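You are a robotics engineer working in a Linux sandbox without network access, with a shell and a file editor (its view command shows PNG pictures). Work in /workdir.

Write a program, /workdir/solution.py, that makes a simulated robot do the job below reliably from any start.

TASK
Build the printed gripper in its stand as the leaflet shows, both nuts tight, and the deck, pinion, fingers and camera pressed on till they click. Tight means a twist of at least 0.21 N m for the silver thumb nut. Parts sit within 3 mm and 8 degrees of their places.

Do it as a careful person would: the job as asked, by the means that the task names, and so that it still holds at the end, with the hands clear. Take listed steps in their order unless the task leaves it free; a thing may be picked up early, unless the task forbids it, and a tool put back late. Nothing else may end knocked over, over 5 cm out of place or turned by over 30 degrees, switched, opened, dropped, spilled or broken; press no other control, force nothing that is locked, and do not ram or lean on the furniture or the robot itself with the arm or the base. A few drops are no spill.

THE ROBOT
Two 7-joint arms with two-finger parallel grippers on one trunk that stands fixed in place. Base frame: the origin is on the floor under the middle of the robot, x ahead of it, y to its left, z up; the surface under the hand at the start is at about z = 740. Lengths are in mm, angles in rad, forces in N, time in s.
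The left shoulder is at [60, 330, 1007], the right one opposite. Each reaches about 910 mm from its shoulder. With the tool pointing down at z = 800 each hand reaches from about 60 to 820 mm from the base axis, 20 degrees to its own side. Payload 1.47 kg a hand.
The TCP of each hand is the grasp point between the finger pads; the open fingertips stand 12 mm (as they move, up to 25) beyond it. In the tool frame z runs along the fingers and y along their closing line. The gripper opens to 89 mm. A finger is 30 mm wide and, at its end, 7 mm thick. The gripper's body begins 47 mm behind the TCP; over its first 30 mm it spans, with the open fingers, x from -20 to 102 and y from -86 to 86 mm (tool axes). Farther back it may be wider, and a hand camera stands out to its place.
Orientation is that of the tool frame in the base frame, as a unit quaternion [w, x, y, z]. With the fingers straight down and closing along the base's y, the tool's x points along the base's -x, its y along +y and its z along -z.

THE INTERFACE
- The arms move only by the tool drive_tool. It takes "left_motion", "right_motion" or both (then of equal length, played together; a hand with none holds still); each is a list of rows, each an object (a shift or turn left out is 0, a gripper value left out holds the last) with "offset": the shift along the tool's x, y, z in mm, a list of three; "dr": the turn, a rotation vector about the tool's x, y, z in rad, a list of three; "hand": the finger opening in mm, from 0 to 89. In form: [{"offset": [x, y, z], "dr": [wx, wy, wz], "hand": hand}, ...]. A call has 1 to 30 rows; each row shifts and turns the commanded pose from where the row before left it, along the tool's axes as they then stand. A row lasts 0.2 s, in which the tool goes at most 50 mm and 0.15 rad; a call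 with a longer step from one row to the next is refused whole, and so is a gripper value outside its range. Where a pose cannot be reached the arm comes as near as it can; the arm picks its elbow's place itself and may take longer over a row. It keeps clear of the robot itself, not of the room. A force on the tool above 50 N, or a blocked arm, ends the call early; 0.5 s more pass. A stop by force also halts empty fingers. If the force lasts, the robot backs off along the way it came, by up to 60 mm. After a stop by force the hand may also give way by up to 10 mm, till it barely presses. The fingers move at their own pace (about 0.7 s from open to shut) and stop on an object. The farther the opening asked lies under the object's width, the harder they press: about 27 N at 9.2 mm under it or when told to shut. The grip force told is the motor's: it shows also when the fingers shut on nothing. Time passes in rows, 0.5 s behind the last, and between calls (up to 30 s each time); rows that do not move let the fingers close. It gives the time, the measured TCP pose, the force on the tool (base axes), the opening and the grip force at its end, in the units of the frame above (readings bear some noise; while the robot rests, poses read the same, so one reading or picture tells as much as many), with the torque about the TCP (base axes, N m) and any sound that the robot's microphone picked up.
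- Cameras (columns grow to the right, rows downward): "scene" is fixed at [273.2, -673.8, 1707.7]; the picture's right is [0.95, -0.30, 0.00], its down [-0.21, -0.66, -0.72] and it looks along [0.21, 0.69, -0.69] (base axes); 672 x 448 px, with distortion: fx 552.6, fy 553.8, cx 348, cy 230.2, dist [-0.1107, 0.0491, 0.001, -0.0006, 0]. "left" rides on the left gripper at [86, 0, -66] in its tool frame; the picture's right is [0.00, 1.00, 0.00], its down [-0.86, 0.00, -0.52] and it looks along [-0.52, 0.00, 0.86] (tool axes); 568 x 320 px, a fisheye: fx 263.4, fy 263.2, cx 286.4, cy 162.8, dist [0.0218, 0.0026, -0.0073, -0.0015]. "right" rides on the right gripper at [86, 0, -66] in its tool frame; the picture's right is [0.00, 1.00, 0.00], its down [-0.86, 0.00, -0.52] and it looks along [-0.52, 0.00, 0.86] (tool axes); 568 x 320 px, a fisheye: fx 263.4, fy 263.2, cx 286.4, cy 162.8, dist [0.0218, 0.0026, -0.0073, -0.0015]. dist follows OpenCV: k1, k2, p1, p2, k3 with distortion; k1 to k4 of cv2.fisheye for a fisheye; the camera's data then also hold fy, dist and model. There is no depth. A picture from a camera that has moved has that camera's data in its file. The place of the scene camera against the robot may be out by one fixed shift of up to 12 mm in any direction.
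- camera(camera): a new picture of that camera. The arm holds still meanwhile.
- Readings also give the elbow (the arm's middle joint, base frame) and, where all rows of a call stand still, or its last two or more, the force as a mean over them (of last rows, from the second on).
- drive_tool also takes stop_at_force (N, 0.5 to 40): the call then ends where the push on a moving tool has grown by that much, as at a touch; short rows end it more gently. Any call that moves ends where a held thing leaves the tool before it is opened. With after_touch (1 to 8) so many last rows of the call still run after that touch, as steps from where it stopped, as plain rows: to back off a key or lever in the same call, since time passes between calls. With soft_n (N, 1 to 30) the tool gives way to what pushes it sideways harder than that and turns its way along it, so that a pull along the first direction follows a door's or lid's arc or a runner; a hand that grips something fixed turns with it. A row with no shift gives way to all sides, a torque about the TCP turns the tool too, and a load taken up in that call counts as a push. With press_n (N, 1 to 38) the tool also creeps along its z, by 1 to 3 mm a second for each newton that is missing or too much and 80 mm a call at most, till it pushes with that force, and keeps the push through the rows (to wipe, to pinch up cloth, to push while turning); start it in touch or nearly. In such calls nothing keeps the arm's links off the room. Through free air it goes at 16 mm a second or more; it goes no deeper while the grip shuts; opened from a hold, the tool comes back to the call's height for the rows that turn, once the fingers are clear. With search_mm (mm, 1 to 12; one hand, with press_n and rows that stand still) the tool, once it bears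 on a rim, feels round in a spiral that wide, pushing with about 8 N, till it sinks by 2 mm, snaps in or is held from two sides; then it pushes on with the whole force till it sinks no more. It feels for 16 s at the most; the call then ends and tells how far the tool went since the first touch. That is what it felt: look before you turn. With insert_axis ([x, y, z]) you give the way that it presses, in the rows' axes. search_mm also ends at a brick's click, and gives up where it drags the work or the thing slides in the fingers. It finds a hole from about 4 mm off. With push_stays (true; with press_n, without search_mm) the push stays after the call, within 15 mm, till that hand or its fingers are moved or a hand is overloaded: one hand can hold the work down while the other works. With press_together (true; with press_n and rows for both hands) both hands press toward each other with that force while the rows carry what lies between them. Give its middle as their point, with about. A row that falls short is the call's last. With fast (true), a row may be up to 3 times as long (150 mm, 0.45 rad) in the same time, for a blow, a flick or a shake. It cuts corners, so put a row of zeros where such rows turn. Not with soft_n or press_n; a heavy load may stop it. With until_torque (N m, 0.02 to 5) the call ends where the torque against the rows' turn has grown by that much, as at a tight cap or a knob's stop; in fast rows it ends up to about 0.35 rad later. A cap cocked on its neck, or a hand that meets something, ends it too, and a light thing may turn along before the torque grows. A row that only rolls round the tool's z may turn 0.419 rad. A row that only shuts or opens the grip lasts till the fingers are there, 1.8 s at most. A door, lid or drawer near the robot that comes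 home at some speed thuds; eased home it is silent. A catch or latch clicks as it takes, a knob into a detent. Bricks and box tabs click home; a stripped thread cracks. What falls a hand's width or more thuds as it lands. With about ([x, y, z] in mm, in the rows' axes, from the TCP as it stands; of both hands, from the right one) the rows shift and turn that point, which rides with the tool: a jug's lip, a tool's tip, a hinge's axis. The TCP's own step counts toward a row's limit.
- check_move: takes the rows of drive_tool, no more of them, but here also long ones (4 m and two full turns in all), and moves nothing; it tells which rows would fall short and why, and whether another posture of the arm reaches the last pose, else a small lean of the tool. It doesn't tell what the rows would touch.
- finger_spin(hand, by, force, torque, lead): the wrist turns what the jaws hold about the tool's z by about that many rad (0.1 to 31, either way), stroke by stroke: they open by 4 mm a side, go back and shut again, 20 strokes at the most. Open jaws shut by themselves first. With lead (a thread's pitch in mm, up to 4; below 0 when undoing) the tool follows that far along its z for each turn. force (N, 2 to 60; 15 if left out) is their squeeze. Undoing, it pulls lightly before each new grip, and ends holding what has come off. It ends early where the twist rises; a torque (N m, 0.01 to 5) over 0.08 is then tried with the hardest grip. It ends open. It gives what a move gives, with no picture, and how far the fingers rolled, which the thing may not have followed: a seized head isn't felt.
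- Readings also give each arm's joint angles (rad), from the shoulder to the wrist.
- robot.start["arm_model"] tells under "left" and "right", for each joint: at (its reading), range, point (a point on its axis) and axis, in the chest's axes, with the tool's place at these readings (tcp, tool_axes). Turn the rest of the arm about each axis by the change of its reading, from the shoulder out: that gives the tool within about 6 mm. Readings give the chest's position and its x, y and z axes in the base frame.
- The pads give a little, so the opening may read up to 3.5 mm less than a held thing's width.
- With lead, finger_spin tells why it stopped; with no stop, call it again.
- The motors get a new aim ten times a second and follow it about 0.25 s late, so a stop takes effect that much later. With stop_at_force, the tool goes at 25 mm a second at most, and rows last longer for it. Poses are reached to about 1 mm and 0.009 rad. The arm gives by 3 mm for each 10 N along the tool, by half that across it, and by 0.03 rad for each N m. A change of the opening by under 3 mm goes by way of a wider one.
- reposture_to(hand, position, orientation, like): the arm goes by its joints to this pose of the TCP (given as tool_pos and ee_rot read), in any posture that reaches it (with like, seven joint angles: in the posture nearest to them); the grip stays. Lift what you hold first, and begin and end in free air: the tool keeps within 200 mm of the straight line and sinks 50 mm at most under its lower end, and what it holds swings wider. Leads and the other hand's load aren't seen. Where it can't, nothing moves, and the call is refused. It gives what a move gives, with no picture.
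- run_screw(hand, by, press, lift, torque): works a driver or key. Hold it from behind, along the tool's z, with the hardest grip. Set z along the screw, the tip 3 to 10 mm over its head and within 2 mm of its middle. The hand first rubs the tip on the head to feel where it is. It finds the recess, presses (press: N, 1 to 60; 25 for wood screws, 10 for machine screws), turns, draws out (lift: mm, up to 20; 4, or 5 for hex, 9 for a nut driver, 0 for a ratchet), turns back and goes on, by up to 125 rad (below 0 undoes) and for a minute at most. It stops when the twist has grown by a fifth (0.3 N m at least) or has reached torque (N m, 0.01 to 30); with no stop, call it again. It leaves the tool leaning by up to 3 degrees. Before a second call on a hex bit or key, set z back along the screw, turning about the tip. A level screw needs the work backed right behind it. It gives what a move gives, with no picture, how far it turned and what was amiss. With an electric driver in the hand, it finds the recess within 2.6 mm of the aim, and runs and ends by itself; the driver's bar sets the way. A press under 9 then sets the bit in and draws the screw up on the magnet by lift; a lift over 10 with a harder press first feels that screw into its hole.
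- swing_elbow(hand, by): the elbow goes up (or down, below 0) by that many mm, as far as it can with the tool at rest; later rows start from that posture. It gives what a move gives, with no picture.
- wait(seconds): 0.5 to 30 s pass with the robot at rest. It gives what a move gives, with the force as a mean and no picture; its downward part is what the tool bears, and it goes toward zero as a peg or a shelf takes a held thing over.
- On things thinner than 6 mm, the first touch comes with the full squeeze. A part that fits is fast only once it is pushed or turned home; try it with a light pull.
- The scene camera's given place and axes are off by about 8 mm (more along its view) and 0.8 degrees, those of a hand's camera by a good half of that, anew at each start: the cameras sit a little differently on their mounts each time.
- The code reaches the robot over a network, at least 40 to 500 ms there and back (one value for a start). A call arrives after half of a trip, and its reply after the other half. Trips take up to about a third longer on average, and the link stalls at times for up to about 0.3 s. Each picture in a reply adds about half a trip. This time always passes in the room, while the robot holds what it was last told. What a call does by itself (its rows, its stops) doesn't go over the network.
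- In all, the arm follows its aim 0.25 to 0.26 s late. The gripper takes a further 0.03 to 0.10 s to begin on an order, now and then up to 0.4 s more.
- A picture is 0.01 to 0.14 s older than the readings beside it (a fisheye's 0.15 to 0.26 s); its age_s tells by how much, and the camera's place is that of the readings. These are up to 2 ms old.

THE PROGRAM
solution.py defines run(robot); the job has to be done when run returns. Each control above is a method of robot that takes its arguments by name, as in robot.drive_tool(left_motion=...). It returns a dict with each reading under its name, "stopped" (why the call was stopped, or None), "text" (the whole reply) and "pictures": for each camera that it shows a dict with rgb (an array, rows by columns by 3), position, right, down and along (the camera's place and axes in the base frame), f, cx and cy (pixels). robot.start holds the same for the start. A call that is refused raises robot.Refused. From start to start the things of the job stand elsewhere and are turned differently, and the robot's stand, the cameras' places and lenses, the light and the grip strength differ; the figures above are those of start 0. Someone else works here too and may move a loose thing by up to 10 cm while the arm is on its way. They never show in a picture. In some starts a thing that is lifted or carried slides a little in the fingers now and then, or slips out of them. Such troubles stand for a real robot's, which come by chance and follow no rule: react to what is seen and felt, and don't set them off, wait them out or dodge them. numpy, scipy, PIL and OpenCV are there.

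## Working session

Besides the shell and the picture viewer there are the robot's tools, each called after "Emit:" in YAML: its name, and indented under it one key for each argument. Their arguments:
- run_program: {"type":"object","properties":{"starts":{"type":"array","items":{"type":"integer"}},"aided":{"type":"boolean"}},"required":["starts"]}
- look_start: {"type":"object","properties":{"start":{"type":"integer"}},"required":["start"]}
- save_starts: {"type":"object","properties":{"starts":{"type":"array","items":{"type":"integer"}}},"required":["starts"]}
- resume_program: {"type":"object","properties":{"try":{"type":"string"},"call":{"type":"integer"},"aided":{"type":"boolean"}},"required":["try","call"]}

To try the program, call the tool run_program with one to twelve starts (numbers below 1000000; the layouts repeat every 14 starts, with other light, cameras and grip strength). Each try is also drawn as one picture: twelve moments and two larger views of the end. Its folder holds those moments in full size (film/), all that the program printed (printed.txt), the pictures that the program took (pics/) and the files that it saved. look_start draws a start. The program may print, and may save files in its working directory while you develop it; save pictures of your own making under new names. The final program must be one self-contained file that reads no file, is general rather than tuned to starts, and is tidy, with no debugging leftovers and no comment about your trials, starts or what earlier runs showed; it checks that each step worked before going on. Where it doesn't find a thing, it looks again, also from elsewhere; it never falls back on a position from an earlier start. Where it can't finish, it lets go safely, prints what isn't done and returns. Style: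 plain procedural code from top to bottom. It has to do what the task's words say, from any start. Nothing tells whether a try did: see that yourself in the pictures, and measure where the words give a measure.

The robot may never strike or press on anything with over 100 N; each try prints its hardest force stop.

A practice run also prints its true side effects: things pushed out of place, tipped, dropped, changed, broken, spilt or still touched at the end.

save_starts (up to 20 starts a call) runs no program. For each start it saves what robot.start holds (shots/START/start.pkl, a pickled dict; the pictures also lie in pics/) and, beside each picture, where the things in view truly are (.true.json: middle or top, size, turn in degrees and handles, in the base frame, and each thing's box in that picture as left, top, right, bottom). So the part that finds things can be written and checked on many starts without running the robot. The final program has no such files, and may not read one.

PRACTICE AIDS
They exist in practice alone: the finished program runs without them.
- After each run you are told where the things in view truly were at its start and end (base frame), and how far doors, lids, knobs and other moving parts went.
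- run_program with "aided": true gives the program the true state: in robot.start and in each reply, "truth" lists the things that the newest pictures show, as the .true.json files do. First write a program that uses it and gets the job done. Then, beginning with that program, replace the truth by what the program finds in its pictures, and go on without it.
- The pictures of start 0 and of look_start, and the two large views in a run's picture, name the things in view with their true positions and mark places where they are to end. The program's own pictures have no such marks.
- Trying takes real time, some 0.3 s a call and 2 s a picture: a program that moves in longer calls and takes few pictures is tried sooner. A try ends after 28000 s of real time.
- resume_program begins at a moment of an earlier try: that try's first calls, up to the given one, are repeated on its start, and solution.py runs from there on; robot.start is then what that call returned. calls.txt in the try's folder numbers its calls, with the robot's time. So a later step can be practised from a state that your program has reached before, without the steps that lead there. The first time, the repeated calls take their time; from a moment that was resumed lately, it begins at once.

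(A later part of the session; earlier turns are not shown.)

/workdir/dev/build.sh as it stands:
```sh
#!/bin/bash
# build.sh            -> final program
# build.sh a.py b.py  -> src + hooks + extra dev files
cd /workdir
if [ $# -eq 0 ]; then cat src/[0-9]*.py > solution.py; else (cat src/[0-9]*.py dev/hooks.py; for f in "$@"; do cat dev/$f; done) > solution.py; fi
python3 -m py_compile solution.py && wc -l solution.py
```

```bash
cd /workdir; cat src/50_handling.py
```

```text
# ---------------------------------------------------------------- taking and setting down

ACROSS_Y, ACROSS_X, ALL_ROUND = (0, 180), (90, 270), tuple(range(0, 360, 30))
# Where the fingers take a part as it rests on the table: a point in it, its width there, the turns of the hand, and
# the fingertips' height for putting it in (None for a grip that only serves to fetch it).
GRIPS = dict(case=[((0, 0, 30), 56, ACROSS_X, 22), ((-23, 0, 32), 44, ACROSS_Y, None)],
             motor=[((0, 0, 22), 35, ACROSS_Y + ACROSS_X, 15)],
             deck=[((x, 0, 11), 54, ACROSS_Y, 4) for x in (41, -41)] + [((x, 0, 11), 54, ACROSS_Y, None) for x in (66, -66)]
             + [((0, -46, 10), 22, ACROSS_X, None), ((0, 45, 10), 46, ACROSS_X, None)],
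             pinion=[((0, 0, 17), 16.2, ALL_ROUND, 13.8)],
             rack=[((21.15, 2.4, 26), 8.2, ACROSS_Y, 16), ((21.15, 2.4, 26), 11.7, ACROSS_X, 16),
                   ((-8, 0, 7), 12.8, ACROSS_Y, None)],
             cover=[((0, 0, 3), 54, ACROSS_Y, 0.8)] + [((x, 0, 3), 54, ACROSS_Y, None) for x in (22, -22)],
             nut=[((0, 0, 17), 28, ALL_ROUND, 10)],
             finger=[((0, 0, 11), 35, ACROSS_Y, 4), ((0, 0, 11), 26, ACROSS_X, None),
                     ((-8.1, -9.6, 46), 15.8, ACROSS_Y, None), ((-8.1, -9.6, 46), 9.8, ACROSS_X, None)],
             tip=[((0, 0, 15), 22.7, ACROSS_Y, 8), ((0, 0, 15), 16.8, ACROSS_X, 8)],
             board=[((0, -22, 0), 36, ACROSS_X, None), ((0, -20, 0), 40, ACROSS_Y, None)],
             mast=[((0, 0, 40), 12, ACROSS_X + ACROSS_Y, 36)],
             camera=[((0, 0, 12), 26, ALL_ROUND, 5)])
ASIDE = dict(mast=(7, -7))  # held near the pads' edge, to keep the hand off the gripper's fingers
# How far the fingers open beyond a part on each side, and how far they keep from other things: best first.
ROOM = ((6, 6), (5, 3), (3.5, 1))
BETWEEN_PADS = (3, 0.5, 3, 0.5, 5, 0.5)  # a held part's freedom along and about the tool's axes


def grip_at(point, beyond, width, angle, pitch=0, roll=0):
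    """The tool's pose in a part's frame, with the fingertips that far beyond the point."""
    return shift(*point) @ turn(z=angle) @ DOWN @ turn(y=pitch) @ turn(x=roll) @ shift(z=beyond - fingertip(width))


def upright_grips(kind):
    return [(grip_at(point, point[2] - height, width, angle) @ shift(x=aside), width)
            for point, width, angles, height in GRIPS[kind] if height is not None
            for angle, aside in itertools.product(angles, ASIDE.get(kind, [0]))]


def tilted_grips(kind, T):
    """Grips on a part at T with the tool no more than 50 degrees off upright, the steepest and deepest first."""
    frame = turn(x=-90 * (kind == "board"))
    depths = (12, 9, 6, 3) + (2, 0, -3) * (kind in ("board", "cover"))  # a plate can be held by the pads' corners
    grips = []
    for (point, width, angles, _), pitch, roll in itertools.product(GRIPS[kind], range(-165, 181, 15),
                                                                    (0, 5, -5, 10, -10, 14, -14)):
        lever = np.linalg.norm((apply(frame, point) - SHAPES[kind]["middle"])[:2])
        for angle, beyond in itertools.product(angles, depths):
            G = frame @ grip_at(point, beyond, width, angle, pitch, roll)
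            tilt, slant = lean(T @ G @ DOWN), abs(np.degrees(np.arcsin((T @ G)[2, 1])))
            bite = beyond + (beyond < 3) * 16 * abs((T @ G)[2, 0]) - width / 2 * np.sin(np.radians(slant))
            if tilt < 50 and slant < 15 and bite > (3 if kind == "board" else 1):
                grips.append((tilt + 3 * slant + 3 * abs(roll) - 2 * beyond + 0.2 * lever, G, width, roll))
    return [g[1:] for g in sorted(grips, key=lambda g: g[0])]


def surroundings(thing, pose, margin):
    """The terrain with the part at that pose: grown by the margin, and grown more for hovering."""
    return terrain(margin, thing, [(thing["kind"], pose, 1)]), skyline(thing, [(thing["kind"], pose, 10)])


def hovering(T, points, ground, least=25):
    """T raised till these points, given in its frame, are well above the ground."""
    return raised(T, max(least, 18 - headroom(apply(T, points), ground)))


def workable(hand, T, width, gap, grounds, points=None):
    """The pose to hover at, if the hand can come down to T and shut or open there; else None."""
    ground, wide = grounds
    opened = hand_skin(round(width + 2 * gap))
    if (headroom(apply(T, opened), ground) < 0.5
            or apply(T, hand_skin(round(width)))[:, 2].min() < W["table"] + 0.7):
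        return None
    above = hovering(T, opened if points is None else np.vstack([opened, points]), wide)
    if above[2, 3] < T[2, 3] + 150 and reachable(hand, T, ground) and reachable(hand, above, ground):
        return above
    return None


def plan_direct(thing, pose, goals):
    """How the left hand takes the part at that pose from above, to put it in at one of the goals; or None."""
    if lean(pose) > 5:
        return None
    skin, at_goal, allowed = SHAPES[thing["kind"]]["skin"], (terrain(1, thing), skyline(thing)), {}
    for gap, margin in ROOM:
        grounds, plans = surroundings(thing, pose, margin), []
        for index, (G, width) in enumerate(upright_grips(thing["kind"])):
            above = workable("left", pose @ G, width, gap, grounds)
            for goal in goals if above is not None else ():
                key = np.round(goal @ G, 1).tobytes()
                if key not in allowed:
                    allowed[key] = workable("left", goal @ G, width, 3.5, at_goal, apply(inv(G), skin)) is not None
                if allowed[key]:
                    turns = abs(wrap(heading(above) - heading(tool_pose("left")))) + abs(heading(goal @ G))
                    plans.append((turns + 1000 * (width != GRIPS[thing["kind"]][0][1]),
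                                  dict(hand="left", grip=G, width=width, gap=gap, above=above, goal=goal)))
        if plans:
            return min(plans, key=lambda p: p[0])[1]
    return None


def plan_turn(thing, pose):
    """How the right hand takes the lying board by its contact end, to hold it up for the left; or None."""
    up = np.sign(pose[2, 1])
    G = grip_at((0, 0, 2), 5.2, 36, 90, 90 * up)
    for (gap, margin), twist in itertools.product(ROOM, (0, 180)):
        above = workable("right", pose @ G @ turn(z=twist), 36, gap, surroundings(thing, pose, margin))
        if above is not None:
            return dict(hand="right", grip=G @ turn(z=twist), width=36, gap=gap, above=above)
    return None


def free_spots(thing):
    """Places on the table in front of the robot, those with most room first."""
    ground = terrain(1, thing, [("deck", W["stand"], 30)])
    free = ndimage.distance_transform_edt(ground[::5, ::5] < W["table"] + 1) * 5
    x, y = np.mgrid[370:620:20, -220:360:20].reshape(2, -1)
    room = free[((x - FLOOR_CORNER[0]) // 5).astype(int), ((y - FLOOR_CORNER[1]) // 5).astype(int)]
    radius = np.linalg.norm(SHAPES[thing["kind"]]["size"][:2]) / 2
    merit = np.minimum(room, radius + 50) - 0.1 * np.hypot(x - 480, y - 20)
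    spots = []
    for i in np.argsort(-merit):
        if all(np.hypot(x[i] - a, y[i] - b) > 50 for a, b in spots):
            spots.append((x[i], y[i]))
    return spots[:8]


def plan_landing(hand, thing, G, width, rest, useful):
    """A pose on the table at which the hand can set the part down and leave it, and which is useful; or None."""
    skin, grounds, tries = SHAPES[thing["kind"]]["skin"], (terrain(8, thing), skyline(thing)), 0
    for x, y in free_spots(thing):
        poses = [shift(x, y, W["table"]) @ turn(z=angle) @ rest for angle in range(0, 360, 30)]
        for P in sorted(poses, key=lambda P: abs(wrap(heading(P @ G) - heading(thing["pose"] @ G)))):
            if (tries < 12 and headroom(apply(P, skin), grounds[0]) > -1
                    and workable(hand, P @ G, width, 4, grounds, apply(inv(G), skin)) is not None):
                if useful(P):
                    return P
                tries += 1
    return None


def plan_fetch(thing, useful):
    """How either hand takes the part as it lies and sets it down where it is of use; or None."""
    kind, pose = thing["kind"], thing["pose"]
    rest = resting_poses(kind)[0][0]
    hands = sorted(HANDS, key=lambda hand: np.linalg.norm(pose[:3, 3] - shoulder(hand)) - 60 * (hand == "left"))
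    grips, tries = [g for g in tilted_grips(kind, pose) if lean(rest @ g[0] @ DOWN) < 50], 0
    for gap, margin in ROOM[1:]:
        grounds = surroundings(thing, pose, margin)
        for (G, width, roll), hand in itertools.product(grips, hands):
            release = rest @ G @ turn(x=-roll)
            spare = apply(release, hand_skin(round(width)))[:, 2].min() - 1
            above = workable(hand, pose @ G, width, gap, grounds) if (roll or spare > -0.3) and tries < 8 else None
            if above is not None:
                release = inv(rest) @ raised(release, max(0, -spare))
                landing = plan_landing(hand, thing, release, width, rest, useful)
                if landing is not None:
                    return dict(hand=hand, grip=G, width=width, gap=gap, above=above, landing=landing,
                                release=landing @ release)
                tries += 1
    return None


def inspect(thing, view):
    """Finds a loose part anew in a close picture."""
    kind, others = thing["kind"], known(thing)
    middle = apply(thing["pose"], SHAPES[kind]["middle"])
    rests = [(in_socket(kind, shift(*middle[:2], W["table"]) @ T)[2, 3] - W["table"] - T[2, 3], T, period)
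             for T, period in resting_poses(kind)]
    score, T = search(kind, middle, 10, [view], [(raised(T, z), period) for z, T, period in rests], others)
    if score < 0.55 and resting_poses(kind, True):
        lying = search(kind, middle, 10, [view], resting_poses(kind, True), others)
        score, T = lying if lying[0] > score + (0.1 if lean(thing["pose"]) < 5 else 0) else (score, T)
    thing["score"] = score
    if score < 0.33:
        raise Trouble(f"the {kind} is not where it was")
    if kind == "board":  # its green block is on its back and its grey heat sink on its front
        face = apply(inv(camera_pose(view)) @ T, np.mgrid[-8:9:2, 6:7, 25:36:2].reshape(3, -1).T)
        T = T if sample(likeness(view, kind), pixels(view, face)).mean() > 0.4 else T @ HALF_TURN
    return T


def nearest_twin(kind, T, like):
    """Of the poses in which the part looks the same as at T, the one nearest to the other pose."""
    period = PERIODS.get(kind, 360) or 1
    return max((T @ turn(z=a) for a in range(0, 360, period)), key=lambda U: np.trace(U[:3, :3].T @ like[:3, :3]))


def take(thing, plan):
    """Takes a part as planned. Returns False, with nothing taken, if it doesn't lie as the plan expects."""
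    hand, kind, width = plan["hand"], thing["kind"], plan["width"]
    set_grip(hand, width + 2 * plan["gap"])
    travel(hand, plan["above"])
    expected = thing["pose"]
    thing["pose"] = nearest_twin(kind, inspect(thing, look(hand)), expected)
    T = thing["pose"] @ plan["grip"]
    above = workable(hand, T, width, plan["gap"], surroundings(thing, thing["pose"], 1))
    if above is None or apart(expected, thing["pose"]) > 8 or np.linalg.norm(rotvec(inv(expected) @ thing["pose"])) > 20:
        return False
    if move(hand, above) or move(hand, T, step=4, stop_at_force=8):
        move(hand, above)
        raise Trouble(f"the fingers met something on their way down to the {kind}")
    set_grip(hand, width - 10)
    if not width - 6 < opening_of(hand) < width + 4:
        set_grip(hand, width + 2 * plan["gap"])
        move(hand, above)
        raise Trouble(f"the fingers did not shut on the {kind}")
    view = look(hand)
    freedom = (2, 2, 0, 0, 0, 4 * (PERIODS.get(kind) != 0))
    hold(thing, refine(kind, thing["pose"], [view], freedom, known(thing))[0], width, view)
    rise(hand)
    return True


def hold(thing, pose, width, view):
    """Notes that the hand which took this picture holds the part at that pose."""
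    in_hand = inv(view["tool"]) @ pose
    seen = inv(view["tool"]) @ refine(thing["kind"], pose, [view], BETWEEN_PADS, axes=view["tool"])[0]
    thing.update(pose=pose, hand=view["hand"], width=width, in_hand=in_hand, as_seen=inv(in_hand) @ seen)


def check_hold(thing, view):
    """Corrects a part's pose in the hand if the picture shows that it has slid or turned between the pads."""
    kind, tool = thing["kind"], view["tool"]
    T, pads = tool @ thing["in_hand"] @ thing["as_seen"], tool @ shift(z=15)
    fits = [(0.003 * abs(z), *refine(kind, tool @ shift(z=z) @ inv(tool) @ T, [view], (0, 0.5, 2, 0.5, 0, 0.5), axes=tool))
            for z in range(-6, 17, 2)]
    fits += [(0.15 + 0.003 * (abs(x) + abs(angle)),
              *refine(kind, pads @ shift(x, 0, z) @ turn(y=angle) @ inv(pads) @ T, [view], BETWEEN_PADS, axes=tool))
             for x, z, angle in itertools.product((-4, 0, 4), (0, 3, 6, 9), (-16, -8, 0, 8, 16))]
    _, U, support = max(fits, key=lambda f: f[2] - f[0])
    if support > 0.35 and np.abs(apply(U, SHAPES[kind]["corners"]) - apply(T, SHAPES[kind]["corners"])).max() > 0.8:
        thing["in_hand"] = inv(tool) @ U @ inv(thing["as_seen"])


def carry(hand, T, **options):
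    stopped = move(hand, T, **options)
    if stopped:
        raise Trouble(f"the {hand} hand was stopped: {stopped}")


def let_go(hand, gap):
    thing = held_by(hand)
    thing.update(pose=tool_pose(hand) @ thing["in_hand"], hand=None)
    set_grip(hand, thing["width"] + 2 * gap)


def rise(hand):
    carry(hand, hovering(tool_pose(hand), loaded_skin(hand), skyline()), step=10)


def set_down(thing, landing, T):
    """Sets the held part down at the landing, where the tool would be at T if the part had not slid."""
    hand, planned = thing["hand"], thing["in_hand"]
    travel(hand, hovering(T, loaded_skin(hand), skyline()))
    check_hold(thing, look(hand))
    T = T @ planned @ inv(thing["in_hand"])
    low = raised(T, W["table"] - apply(T, loaded_skin(hand))[:, 2].min())
    if not move(hand, raised(low, 5), step=4, stop_at_force=5):
        move(hand, raised(low, -4), step=0.8, stop_at_force=3)
    let_go(hand, 4)
    thing["pose"] = landing
    rise(hand)


def hand_over(thing):
    """Turns the board upright in the right hand and takes it from above with the left."""
    board = shift(450, 0, W["table"] + 170)
    board = board if (board @ inv(thing["in_hand"]))[1, 2] > 0 else board @ HALF_TURN
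    G = max((grip_at((0, 10, 28), 4, 36, angle) for angle in ACROSS_X), key=lambda G: (board @ G)[1, 0])
    set_grip("left", 50)
    travel("right", board @ inv(thing["in_hand"]))
    check_hold(thing, look("right"))
    W["at_work"] = None
    try:
        travel("left", raised(board @ G, 90))
        carry("left", raised(board @ G, 35))
        view, board = look("left"), tool_pose("right") @ thing["in_hand"]
        board, support = max((refine("board", shift(0, y, z) @ board, [view], (3, 2, 2, 3, 1, 1), spreads=(4, 3, 2, 1.5, 1, 1))
                              for y, z in itertools.product((-2, 0, 2), repeat=2)), key=lambda f: f[1])
        if support < 0.35:
            raise Trouble("the board was not seen in the right hand")
        carry("left", raised(board @ G, 30))
        carry("left", board @ G, step=3, stop_at_force=5)
        set_grip("left", 26)
        if opening_of("left") < 30:
            raise Trouble("the left hand did not get hold of the board")
        let_go("right", 8)
        carry("right", aim_of("right") @ shift(z=-70))
    finally:
        W["at_work"] = "right"
    view = look("left")
    hold(thing, refine("board", view["tool"] @ inv(G), [view], (2, 1, 0, 0.5, 0, 0.5), axes=view["tool"])[0], 36, view)
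```

```bash
cd /workdir; cat src/60_build.py
```

```text
# ---------------------------------------------------------------- building

# The leaflet's steps: the part, what it sits on and where, and the height over its seat at which it can first touch.
STEPS = (("case", "stand", shift(z=8), 8),
         ("motor", "case", shift(z=5), 43),
         ("deck", "case", shift(z=42), 23),
         ("pinion", "deck", shift(z=6.2), 17),
         ("back rack", "deck", shift(9, 16.5, 6.2), 13),
         ("front rack", "deck", HALF_TURN @ shift(9, 16.5, 6.2), 13),
         ("cover", "deck", shift(z=18.8), 26),
         ("right nut", "deck", shift(74, 0, 23.8), 7),
         ("left nut", "deck", shift(-74, 0, 23.8), 7),
         ("right finger", "back rack", shift(18.3, -7, 22), 16),
         ("left finger", "front rack", shift(18.3, -7, 22), 16),
         ("right tip", "right finger", shift(-8.1, -9.6, 35.7), 23),
         ("left tip", "left finger", shift(-8.1, -9.6, 35.7), 23),
         ("board", "deck", shift(0, 36.5, 3.3), 13),
         ("mast", "deck", shift(0, -38.1, 3.3), 13),
         ("camera", "mast", shift(z=49.5), 10))
LAST_STEP = {step[0].split()[-1]: index for index, step in enumerate(STEPS)}
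CLICKING = ("deck", "pinion", "finger", "camera")
WOBBLY = ("rack", "finger", "mast")
NUT_TORQUE, NUT_PITCH = 0.3, 1.0


def kind_of(name):
    return name.split()[-1]


def loose_parts(kind):
    return [t for t in W["things"] if t["kind"] == kind and not t["fixed"] and not t["hand"]]


def get_ready():
    """Finds the stand, the cameras' true places, the room and all parts."""
    views = survey_views()
    x, y = table_grid()[..., 0], table_grid()[..., 1]
    _, stand = max(candidates("stand", views, (x > 400) & (x < 800) & (y > -100) & (y < 400), 4), key=lambda f: f[0])
    stand = nearest_twin("stand", stand, turn(z=-90))
    aim = stand[:3, 3] + [0, 0, 10]
    close = [look_at("left", aim, 185, [(yaw, pitch), (yaw, 25)])
             for yaw, pitch in ((225, -15), (270, 0), (315, 20), (180, 5), (135, -15), (90, 0), (45, 20))]
    close += [look_at("right", aim, 185, [(yaw, 10), (yaw, 25), (225, 35)]) for yaw in (225, 150)]
    W["stand"], support = calibrate(stand, [view for view in close if view is not None])
    W["table"] = W["stand"][2, 3]
    W["built"]["stand"] = add_thing("stand", W["stand"], fixed=True)
    find_bounds(views)
    find_things(views)
    for kind, T in known():
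        if kind == "cover" and T[2, 3] > W["table"] + 5:
            add_thing("rest", raised(T, -REST_HEIGHT), fixed=True)
    map_room(views)


def plan_use(goal, thing, pose):
    """How a part that lies at that pose is taken for its goal; or None."""
    if thing["kind"] == "board":
        return plan_turn(thing, pose)
    return plan_direct(thing, pose, [goal @ turn(z=a) for a in range(0, 360, PERIODS.get(thing["kind"], 360) or 30)])


def plan_ahead(thing, pose):
    """The same for the last step that takes such a part, with the gripper built up to there."""
    things, goals, index = W["things"], dict(stand=W["stand"]), LAST_STEP[thing["kind"]]
    for name, on, offset, _ in STEPS:
        goals[name] = goals[on] @ offset
    used_up = {kind_of(s[0]) for s in STEPS[:index]} - {thing["kind"]}
    W["things"] = [t for t in things if t["kind"] not in used_up]
    for name, *_ in STEPS[:index]:
        add_thing(kind_of(name), goals[name], fixed=True)
    plan = plan_use(goals[STEPS[index][0]], thing, pose)
    W["things"] = things
    return plan


def make_room():
    """Moves aside the parts near the stand that would be out of the hands' reach once the deck is on."""
    for thing in [t for kind, index in LAST_STEP.items() if index > LAST_STEP["deck"] for t in loose_parts(kind)]:
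        useful = functools.partial(plan_ahead, thing)
        for _ in range(3):
            in_the_way = apart(thing["pose"], W["stand"]) < 220 and not useful(thing["pose"])
            plan = plan_fetch(thing, useful) if in_the_way else None
            if plan is None:
                break
            if take(thing, plan):
                set_down(thing, plan["landing"], plan["release"])


def plans_for(kind, goal):
    """Ways toward having a part of that kind in the hand: take one, fetch one, or move a neighbour out of the way."""
    loose = sorted(loose_parts(kind), key=lambda t: apart(t["pose"], goal))
    if not loose:
        raise Trouble(f"no {kind} was seen")
    for thing in loose:
        yield thing, plan_use(goal, thing, thing["pose"])
    for thing in loose:
        yield thing, plan_fetch(thing, functools.partial(plan_use, goal, thing))
    place = loose[0]["pose"]
    for other in sorted((t for k in LAST_STEP for t in loose_parts(k)), key=lambda t: apart(t["pose"], place))[1:]:
        if apart(other["pose"], place) < 150:
            yield other, plan_fetch(other, lambda P: apart(P, place) > 150 and plan_ahead(other, P))


def pick_up(kind, goal):
    """Gets a part of that kind into the left hand, upright. Returns it and its goal."""
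    for _ in range(8):
        thing, plan = next((p for p in plans_for(kind, goal) if p[1]), (None, None))
        if plan is None:
            raise Trouble(f"no hand can take the {kind} as it lies")
        if not take(thing, plan):
            continue
        if "landing" in plan:
            set_down(thing, plan["landing"], plan["release"])
        elif kind == "board":
            hand_over(thing)
            return thing, goal
        else:
            return thing, plan["goal"]
    raise Trouble(f"the {kind} could not be taken")


def line_up(thing, support, offset, depth):
    """Holds the part over its place and looks at both. Returns the part's goal as that picture has it."""
    goal = support["pose"] @ offset
    travel("left", hovering(goal @ inv(thing["in_hand"]), loaded_skin("left"), skyline(), depth + 30))
    view = look("left")
    check_hold(thing, view)
    others = known(support) + [(thing["kind"], view["tool"] @ thing["in_hand"])]
    freedom = (1, 1, 0, 1, 1, 0.5) if support["kind"] in WOBBLY else (0.5, 0.5, 0, 0, 0, 0.3)
    T, fit = refine(support["kind"], support["pose"], [view], freedom, others, (3, 2, 1.5, 1, 1))
    if fit < 0.4:
        return goal
    mouth = apply(T @ offset, [0, 0, depth]) - apply(goal, [0, 0, depth])
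    return shift(*mouth[:2]) @ goal @ turn(z=wrap(heading(T) - heading(support["pose"])))


def off_seat(thing, goal):
    """From its goal to where the held part is."""
    return (tool_pose("left") @ thing["in_hand"] - goal)[:3, 3]


def press(force):
    """Presses straight down with the left hand, giving way to the sides, and takes the load off again."""
    command("drive_tool", left_motion=[dict(offset=[0, 0, 0])] * 7, press_n=force, soft_n=2)
    relax("left")


def push_home(thing, goal, depth):
    """Pushes a part that bears on something while it keeps sinking, and harder only once it is well in."""
    kind = thing["kind"]
    forces = [6, 10] if kind == "deck" else [10, 20, 30] if kind in CLICKING else [10, 20]
    while forces:
        off = off_seat(thing, goal)
        home = "snap" in W["heard"] if kind in CLICKING else off[2] < 1
        if home or np.hypot(*off[:2]) > 3.5 or off[2] < -3 or (forces[0] > 10 and off[2] > min(depth - 3, 6)):
            return
        press(forces[0])
        if off[2] - off_seat(thing, goal)[2] < 2:
            forces.pop(0)


def feel_in(thing, goal, depth):
    """Lowers the held part into its place, aiming anew while it lands on the rim. Tells whether it is in."""
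    spots = np.mgrid[-3:3.1:0.25, -3:3.1:0.25].transpose(1, 2, 0)
    chance = np.exp(-0.5 * np.linalg.norm(spots, axis=2) ** 2)
    for _ in range(4):
        aim = spots[np.unravel_index(ndimage.gaussian_filter(chance, 2).argmax(), chance.shape)]
        T = shift(*aim) @ goal @ inv(thing["in_hand"])
        carry("left", raised(T, depth + 4), step=4, stop_at_force=5)
        W["heard"] = ""
        move("left", raised(T, -5), step=max(1.0, (depth + 9) / 29), stop_at_force=5)
        landed = off_seat(thing, goal)
        if thing["kind"] == "nut":
            if np.hypot(*landed[:2]) < 0.7 and 3 < landed[2] < 7.5:
                return True
        else:
            push_home(thing, goal, depth)
            off = off_seat(thing, goal)
            if np.hypot(*off[:2]) < 3.5 and -4 < off[2] < (4.5 if thing["kind"] == "deck" else 2.5):
                return True
            chance *= 0.1 + ramp(np.linalg.norm(spots - landed[:2], axis=2), 0.3, 1.5)
        carry("left", raised(aim_of("left"), max(0, depth + 4 - off_seat(thing, goal)[2])), step=4)
    return False


def press_deck(deck):
    """Presses the deck down over the case's pegs with the fingertips till it clicks."""
    set_grip("left", 40)
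    grips = [deck["pose"] @ grip_at((0, 0, 18.8), 0, 40, angle) for angle in ACROSS_X]
    T = min(grips, key=lambda T: abs(wrap(heading(T) - heading(tool_pose("left")))))
    travel("left", raised(T, 35))
    carry("left", raised(T, 8), step=4, stop_at_force=5)
    move("left", raised(T, -8), step=1, stop_at_force=5)
    for force in (10, 20, 30):
        if "snap" not in W["heard"]:
            press(force)
    rise("left")


def tighten():
    """Spins the nut between the left hand's fingers down its stud. Tells whether it ran down and came tight."""
    rolled = 0.0
    for _ in range(5):
        reply = command("finger_spin", hand="left", by=31, force=15, torque=NUT_TORQUE, lead=NUT_PITCH)
        rolled += reply["fingers rolled"]
        if reply["stopped"]:
            break
    relax("left")
    return "rose to the torque" in str(reply["stopped"]) and rolled > 20


def seen_at(thing, goal, view):
    """The pose of a built-in part near its goal, and how well it fits the picture."""
    freedom = (1, 1, 1, 1, 1, 2 * (PERIODS.get(thing["kind"]) != 0))
    T, fit = refine(thing["kind"], goal, [view], freedom, known(thing))
    U, _ = refine(thing["kind"], goal, [view], (1, 1, 0, 0, 0, freedom[5]), known(thing))
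    return U, fit * (np.linalg.norm((T - goal)[:3, 3]) < 3.5)


def put_in(thing, goal, support, depth):
    """Puts the part that the left hand holds in its place, and checks that it sits there."""
    kind, offset = thing["kind"], inv(support["pose"]) @ goal
    for _ in range(3):
        goal = line_up(thing, support, offset, depth)
        if feel_in(thing, goal, depth):
            break
    else:
        raise Trouble(f"the {kind} did not go in")
    let_go("left", 3.5)
    thing.update(pose=goal, fixed=True)
    fast = tighten() if kind == "nut" else True
    rise("left")
    if kind == "deck" and "snap" not in W["heard"]:
        press_deck(thing)
    fast = "snap" in W["heard"] if kind in CLICKING else fast
    thing["pose"], fit = seen_at(thing, goal, look("left"))
    if fit < 0.3:
        forget(thing)
        raise Trouble(f"the {kind} is not seen in its place")
    thing["fast"] = fast


def start_up(robot):
    W.update(robot=robot, read=robot.start, arms=robot.start["arm_model"], chest=np.array(robot.start["chest position"]),
             table=740.0, room=np.full(FLOOR_CELLS, 805.0, np.float32), things=[], built={}, wood={}, aim={}, heard="",
             at_work=None, bias={hand: np.zeros(3) for hand in HANDS}, camera_error={hand: np.eye(4) for hand in HANDS})


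def free_hands():
    """Lifts the hands clear, sets down what they hold and opens them."""
    for hand in HANDS:
        relax(hand)
        thing = held_by(hand)
        if thing is None:
            set_grip(hand, opening_of(hand) + 8)
        if headroom(apply(tool_pose(hand), loaded_skin(hand)), skyline()) < 15:
            rise(hand)
        if thing is not None:
            G = inv(thing["in_hand"])
            rests = resting_poses(thing["kind"])[:1] + resting_poses(thing["kind"], True) + [(np.eye(4), 360)]
            landings = (plan_landing(hand, thing, G, thing["width"], rest, lambda P: True) for rest, _ in rests)
            landing = next((P for P in landings if P is not None), None)
            if landing is None:
                raise Trouble(f"there is no place to set the {thing['kind']} down")
            set_down(thing, landing, landing @ G)


def look_again(offset):
    """Finds the loose parts anew."""
    for hand in HANDS:
        set_grip(hand, 89)
    find_things(survey_views(offset))


def build_step(name, on, offset, depth):
    """Does one step of the leaflet. After any trouble it looks at the table anew and starts the step over."""
    for attempt in range(5):
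        try:
            if attempt:
                free_hands()
                look_again(30 * (attempt % 2))
            if name in ("case", "deck"):
                make_room()
            support = W["built"][on]
            thing, goal = pick_up(kind_of(name), support["pose"] @ offset)
            put_in(thing, goal, support, depth)
            W["built"][name] = thing
            return
        except Trouble as trouble:
            print(f"{name}: {trouble}")
    raise Trouble(f"the {name} could not be put in")


def run(robot):
    start_up(robot)
    try:
        get_ready()
        for step in STEPS:
            build_step(*step)
    except Trouble as trouble:
        print(f"Stopped: {trouble}.")
    try:
        free_hands()
        for hand in HANDS:
            travel(hand, PARKED[hand])
    except Trouble as trouble:
        print(f"While clearing the hands: {trouble}.")
    undone = [name for name, *_ in STEPS if not W["built"].get(name, {}).get("fast")]
    print("Not done: " + ", ".join(undone) + "." if undone else "The gripper is built.")
```

```bash
cd /workdir; for d in runs/020_*; do echo $d; ls -la --time-style=full-iso $d | head -12 | cut -c24-; done 2>&1 | head -150; df -h . ; cat dev/hooks.py dev/x2.py dev/go.sh dev/lg.sh
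```

```text
runs/020_start0

nt  4096 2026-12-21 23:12:16.779956290 +0000 .
nt  4096 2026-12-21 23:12:50.039955966 +0000 ..
nt  4096 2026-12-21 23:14:26.983955024 +0000 .link
nt  2345 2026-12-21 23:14:27.023955024 +0000 dev.txt
nt  4096 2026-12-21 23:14:26.923270426 +0000 pics
nt     0 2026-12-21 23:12:15.067956306 +0000 printed.txt
nt 80006 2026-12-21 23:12:13.386589055 +0000 solution.py
runs/020_start1

nt     4096 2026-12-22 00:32:55.279909254 +0000 .
nt     4096 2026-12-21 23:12:50.039955966 +0000 ..
nt    13032 1970-01-01 00:00:00.000000000 +0000 calls.txt
nt    49473 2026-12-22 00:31:54.631909843 +0000 dev.txt
nt     4096 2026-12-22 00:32:54.995909257 +0000 film
nt  1392352 1970-01-01 00:00:00.000000000 +0000 film.png
nt 64740227 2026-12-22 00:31:54.691909843 +0000 log.pkl
nt    12288 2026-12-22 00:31:35.175910033 +0000 pics
nt       56 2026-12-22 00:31:54.631909843 +0000 printed.txt
nt    80006 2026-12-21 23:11:49.724937252 +0000 solution.py
nt    10363 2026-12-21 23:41:37.143939177 +0000 state_127_case.pkl.gz
runs/020_start10

nt  4096 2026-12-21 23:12:48.502058627 +0000 .
nt  4096 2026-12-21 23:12:50.039955966 +0000 ..
nt  4096 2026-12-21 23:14:46.451954835 +0000 .link
nt  2005 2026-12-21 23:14:46.503954834 +0000 dev.txt
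nt  4096 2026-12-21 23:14:46.388991530 +0000 pics
nt     0 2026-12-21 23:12:46.679955999 +0000 printed.txt
nt 80006 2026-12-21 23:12:44.946078171 +0000 solution.py
runs/020_start11

nt  4096 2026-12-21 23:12:53.447955933 +0000 .
nt  4096 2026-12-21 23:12:50.039955966 +0000 ..
nt  4096 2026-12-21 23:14:58.739954715 +0000 .link
nt  1971 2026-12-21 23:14:58.791954715 +0000 dev.txt
nt  4096 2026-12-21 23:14:58.631002142 +0000 pics
nt     0 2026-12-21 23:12:51.725527681 +0000 printed.txt
nt 80006 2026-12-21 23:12:50.050559189 +0000 solution.py
runs/020_start12

nt  4096 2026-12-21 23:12:52.347955944 +0000 .
nt  4096 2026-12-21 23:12:50.039955966 +0000 ..
nt  4096 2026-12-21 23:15:14.575954561 +0000 .link
nt  2351 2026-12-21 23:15:14.611954561 +0000 dev.txt
nt  4096 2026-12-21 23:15:14.507093640 +0000 pics
nt     0 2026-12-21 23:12:50.484415290 +0000 printed.txt
nt 80006 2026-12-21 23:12:48.795799125 +0000 solution.py
runs/020_start13

nt  4096 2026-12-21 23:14:18.951955102 +0000 .
nt  4096 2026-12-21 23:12:50.039955966 +0000 ..
nt  4096 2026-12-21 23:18:27.139952689 +0000 .link
nt  4796 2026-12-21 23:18:28.975952672 +0000 dev.txt
nt  4096 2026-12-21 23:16:40.061501137 +0000 pics
nt     0 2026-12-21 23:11:51.790520648 +0000 printed.txt
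nt 80006 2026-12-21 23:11:50.108771830 +0000 solution.py
nt  9260 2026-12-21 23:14:18.995955102 +0000 state_49_ready.pkl.gz
runs/020_start2

nt     4096 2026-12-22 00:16:10.751919019 +0000 .
nt     4096 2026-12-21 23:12:50.039955966 +0000 ..
nt     8537 1970-01-01 00:00:00.000000000 +0000 calls.txt
nt    34643 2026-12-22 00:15:07.407919635 +0000 dev.txt
nt     4096 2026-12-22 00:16:10.563919021 +0000 film
nt  1603093 1970-01-01 00:00:00.000000000 +0000 film.png
nt 43944729 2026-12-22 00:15:07.463919634 +0000 log.pkl
nt     4096 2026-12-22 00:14:17.735920118 +0000 pics
nt      601 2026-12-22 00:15:07.407919635 +0000 printed.txt
nt    80006 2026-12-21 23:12:18.321950804 +0000 solution.py
nt     9951 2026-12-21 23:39:46.059940257 +0000 state_104_motor.pkl.gz
runs/020_start4

nt     4096 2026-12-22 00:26:44.527912858 +0000 .
nt     4096 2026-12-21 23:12:50.039955966 +0000 ..
nt    12116 1970-01-01 00:00:00.000000000 +0000 calls.txt
nt    45892 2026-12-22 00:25:25.987913621 +0000 dev.txt
nt     4096 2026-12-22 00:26:44.151912862 +0000 film
nt  1486953 1970-01-01 00:00:00.000000000 +0000 film.png
nt 63644065 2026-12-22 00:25:26.055913621 +0000 log.pkl
nt    12288 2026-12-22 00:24:39.611914072 +0000 pics
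nt      670 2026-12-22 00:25:25.983913622 +0000 printed.txt
nt    80006 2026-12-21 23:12:17.010330670 +0000 solution.py
nt    10414 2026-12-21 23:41:50.975939042 +0000 state_130_case.pkl.gz
runs/020_start5

nt     4096 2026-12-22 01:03:01.319891697 +0000 .
nt     4096 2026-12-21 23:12:50.039955966 +0000 ..
nt    20628 1970-01-01 00:00:00.000000000 +0000 calls.txt
nt    82337 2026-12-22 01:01:33.491892551 +0000 dev.txt
nt     4096 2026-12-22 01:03:00.911891701 +0000 film
nt  1386573 1970-01-01 00:00:00.000000000 +0000 film.png
nt 84431095 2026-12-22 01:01:33.563892550 +0000 log.pkl
nt    12288 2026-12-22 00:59:40.307893651 +0000 pics
nt      556 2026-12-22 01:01:33.487892551 +0000 printed.txt
nt    80006 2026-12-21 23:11:50.135896714 +0000 solution.py
nt    10569 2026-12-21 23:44:01.987937769 +0000 state_146_case.pkl.gz
runs/020_start6

nt     4096 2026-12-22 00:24:31.007914156 +0000 .
nt     4096 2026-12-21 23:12:50.039955966 +0000 ..
nt    10364 1970-01-01 00:00:00.000000000 +0000 calls.txt
nt    40148 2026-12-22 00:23:34.351914707 +0000 dev.txt
nt     4096 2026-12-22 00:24:30.767914158 +0000 film
nt  1485047 1970-01-01 00:00:00.000000000 +0000 film.png
nt 52152947 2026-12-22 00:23:34.407914706 +0000 log.pkl
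nt    12288 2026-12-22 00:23:12.579914918 +0000 pics
nt       10 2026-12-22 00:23:34.351914707 +0000 printed.txt
nt    80006 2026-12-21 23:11:49.519956555 +0000 solution.py
nt    10241 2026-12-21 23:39:28.283940430 +0000 state_113_motor.pkl.gz
runs/020_start8

nt  4096 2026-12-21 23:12:50.567955961 +0000 .
nt  4096 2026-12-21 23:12:50.039955966 +0000 ..
nt  4096 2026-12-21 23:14:39.543954902 +0000 .link
nt  2016 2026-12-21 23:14:39.587954901 +0000 dev.txt
nt  4096 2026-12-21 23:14:39.495112738 +0000 pics
nt     0 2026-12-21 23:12:48.439955982 +0000 printed.txt
nt 80006 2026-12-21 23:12:46.544737396 +0000 solution.py
runs/020_start9

nt  4096 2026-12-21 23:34:00.719943614 +0000 .
nt  4096 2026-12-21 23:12:50.039955966 +0000 ..
nt  4096 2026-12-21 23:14:42.895954869 +0000 .link
nt  3008 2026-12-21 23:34:00.803943613 +0000 dev.txt
nt  4096 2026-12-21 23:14:42.851200989 +0000 pics
nt     0 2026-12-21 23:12:16.814583749 +0000 printed.txt
nt 80006 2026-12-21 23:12:15.032748872 +0000 solution.py
nt  9412 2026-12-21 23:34:00.803943613 +0000 state_56_ready.pkl.gz
Filesystem      Size  Used Avail Use% Mounted on
/dev/vda        252G  3.0G   79G   4% /

# ================================================================ dev hooks
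import pickle, time, os
np.set_printoptions(precision=2, suppress=True, linewidth=170)
DEV = dict(views=[], calls=0, log=open('dev.txt', 'w'), tag='')
def say(*a): print(f"[{DEV['calls']}]", *a, file=DEV['log'], flush=True)
def six(T): return np.r_[T[:3, 3], rotvec(T)]
_command, _as_view = command, as_view
def command(name, **a):
    t = time.time()
    try: r = _command(name, **a)
    except Trouble as e:
        DEV['calls'] += 'refused' not in str(e); say('LOST', name, e, W['read'].get('heard'), W['read']['left_tool_pos'], W['read']['right_tool_pos'], W['read']['time_s']); raise
    DEV['calls'] += 1
    h = a.get('hand') or ('right' if 'right_motion' in a else 'left' if 'left_motion' in a else DEV.get('hand', 'left')); DEV['hand'] = h
    if 'truth' in r: DEV['truth'] = r['truth']
    extra = [l for l in r['text'].split('\n') if l and not l.split(':')[0] in r and not l.startswith(('truth', 'chest'))]
    extra += [f'{k}={r[k]}' for k in r if k not in W['robot'].start and not k.startswith(('left joints', 'right joints', 'left_mean', 'right_mean', 'stopped', 'truth', 'pictures', 'text'))]
    if name != 'wait' or extra:
        say(f"  {name[:5]} {h[0]} n={len(a.get(h + '_motion', []))}", {k: v for k, v in a.items() if k not in ('left_motion', 'right_motion', 'position', 'orientation', 'like', 'hand')} or '',
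            r[h + '_tool_pos'], 'F', r[h + '_force'], 'M', r[h + '_moment'], 'w', r[h + '_grip_width'], r[h + '_finger_force'], (r['stopped'] or '').replace('the force on the tool changed by as much as was asked', 'TOUCH').split('; the commanded')[0].replace('stopped in ', '').replace(' (left hand)', ''), ' | '.join(extra)[:300])
    return r
def as_view(hand, picture):
    v = _as_view(hand, picture); v['tag'] = f"{len(DEV['views'])}:{DEV['tag']}"
    DEV['views'].append({k: (v[k].astype(np.uint8) if k == 'rgb' else v[k]) for k in v if k != 'tone'})
    DEV['views'][-1]['things'] = [dict(t) for t in W.get('things', [])]
    return v
_look = look
def look(hand):
    v = _look(hand); DEV['calls'] += 1; say('  picture', v['tag']); return v
def state(): return {k: v for k, v in W.items() if k not in ('robot', 'read', 'room')} | dict(room=np.round(W['room']).astype(np.int16))
def checkpoint(name):
    import gzip
    pickle.dump(state(), gzip.open(f"state_{DEV['calls']}_{name}.pkl.gz", 'wb')); say('CHECKPOINT', name)
def dump(): pickle.dump(dict(views=DEV['views'], W=state()), open('log.pkl', 'wb'))
def resume(robot, path):
    import gzip
    start_up(robot); W.update(pickle.load(gzip.open(path, 'rb')), robot=robot, read=robot.start); W['room'] = W['room'].astype(np.float32)
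    DEV['calls'] = int(path.split('state_')[1].split('_')[0])
def told(kind):
    S = inv(W['stand'])
    for t in DEV.get('truth', []):
        if t['name'].split()[-1] == kind: say('   truth', kind, apply(S, t['centre']).round(1), 'yaw', wrap(t['yaw'] - heading(W['stand'])).round(), 'tilt', t['tilt'], t['foot_top_z'])
def wrapped(name):
    f = globals()[name]
    def g(*a, **k):
        t = time.process_time(); before = a[0].get('in_hand') if a and isinstance(a[0], dict) else None
        r = f(*a, **k); t = time.process_time() - t
        if name == 'plan_fetch': say(name, a[0]['kind'], f'{t:.0f}s', r and (r['hand'], 'tilt', round(lean(a[0]['pose'] @ r['grip'] @ DOWN)), 'w', r['width'], 'to', r['landing'][:2, 3].round()))
        elif name == 'inspect': say('inspect', a[0]['kind'], round(a[0]['score'], 2), r[:2, 3].round(), 'lean', round(lean(r)), 'moved', round(apart(r, a[0]['pose']), 1))
        elif name == 'check_hold' and before is not a[0]['in_hand']: say('SLID', a[0]['kind'], six(shift(z=-15) @ a[0]['in_hand'] @ inv(before) @ shift(z=15)).round(1))
        elif name == 'line_up': say('line_up', six(inv(a[1]['pose'] @ a[2]) @ r)[[0, 1, 5]].round(1))
        elif name == 'seen_at': say('seen_at', six(inv(a[1]) @ r[0])[[0, 1, 5]].round(1), round(r[1], 2))
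        elif name == 'off_seat' and DEV.get('off') != DEV['calls']: DEV['off'] = DEV['calls']; say('off', r.round(1))
        elif name == 'find_things': say('found', f'{t:.0f}s', [(x['kind'], x['pose'][:2, 3].round().tolist(), round(lean(x['pose'])), round(float(x['score']), 2)) for x in W['things'] if not x['fixed'] and not x['hand']], 'missing', [k for k in COUNTS if missing(k)])
        elif name == 'tighten': say('tighten', r)
        return r
    globals()[name] = g
for _n in ('plan_fetch', 'inspect', 'check_hold', 'line_up', 'seen_at', 'off_seat', 'find_things', 'tighten'): wrapped(_n)

_print = print
def print(*a, **k):
    _print(*a, **k)
    if 'file' not in k:
        say('PRINT', *a); say('  TRUTH', [(t['name'].split()[-1], t['centre'], t['tilt']) for t in DEV.get('truth', []) if t['name'].split()[-1] == DEV['tag'].split()[-1]]); DEV['troubles'] = DEV.get('troubles', 0) + 1
        if DEV['troubles'] > DEV.get('max', 99): DEV['max'] = 99; raise RuntimeError('enough')
RESUME = None
MAX = 6
LAST = 'camera'
def run(robot):
    import traceback
    DEV['max'] = MAX
    try:
        if RESUME: resume(robot, RESUME)
        else:
            start_up(robot); DEV['tag'] = 'ready'; get_ready(); checkpoint('ready')
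        for step in STEPS:
            if step[0] in W['built']: continue
            DEV['tag'] = step[0]; say('=====', step[0])
            build_step(*step); told(step[0].split()[-1]); dump(); checkpoint(step[0].replace(' ', ''))
            if step[0] == LAST: break
        free_hands()
        for hand in HANDS: travel(hand, PARKED[hand])
        print('undone', [name for name, *_ in STEPS if not W["built"].get(name, {}).get("fast")])
    except Exception:
        DEV['max'] = 99; print(traceback.format_exc()[-400:])
    dump()
#!/bin/bash
# go.sh LAST [run checkpointname]  -> builds the dev program; prints the call to resume at
cd /workdir
R=None
if [ -n "$2" ]; then f=$(ls runs/$2/state_*_$3.pkl.gz | tail -1); R="'/workdir/$f'"; echo "resume $2 call $(basename $f | cut -d_ -f2)"; fi
sed -i "s|^RESUME = .*|RESUME = $R|; s|^LAST = .*|LAST = '$1'|" dev/x2.py
dev/build.sh x2.py
#!/bin/bash
# lg.sh run [from-step]: condensed log
sed -n "/===== $2/,\$p" /workdir/runs/$1/dev.txt | grep -v "  picture" | awk '!/^\[[0-9]+\]   (repos|drive|wait)/ || /heard|press_n|row [0-9]|stopped/' | sed -E "s/'stop_at_force'/sf/; s/ +/ /g; s/-0\. /0 /g; s/0\. /0 /g" | cut -c1-${3:-210}
```

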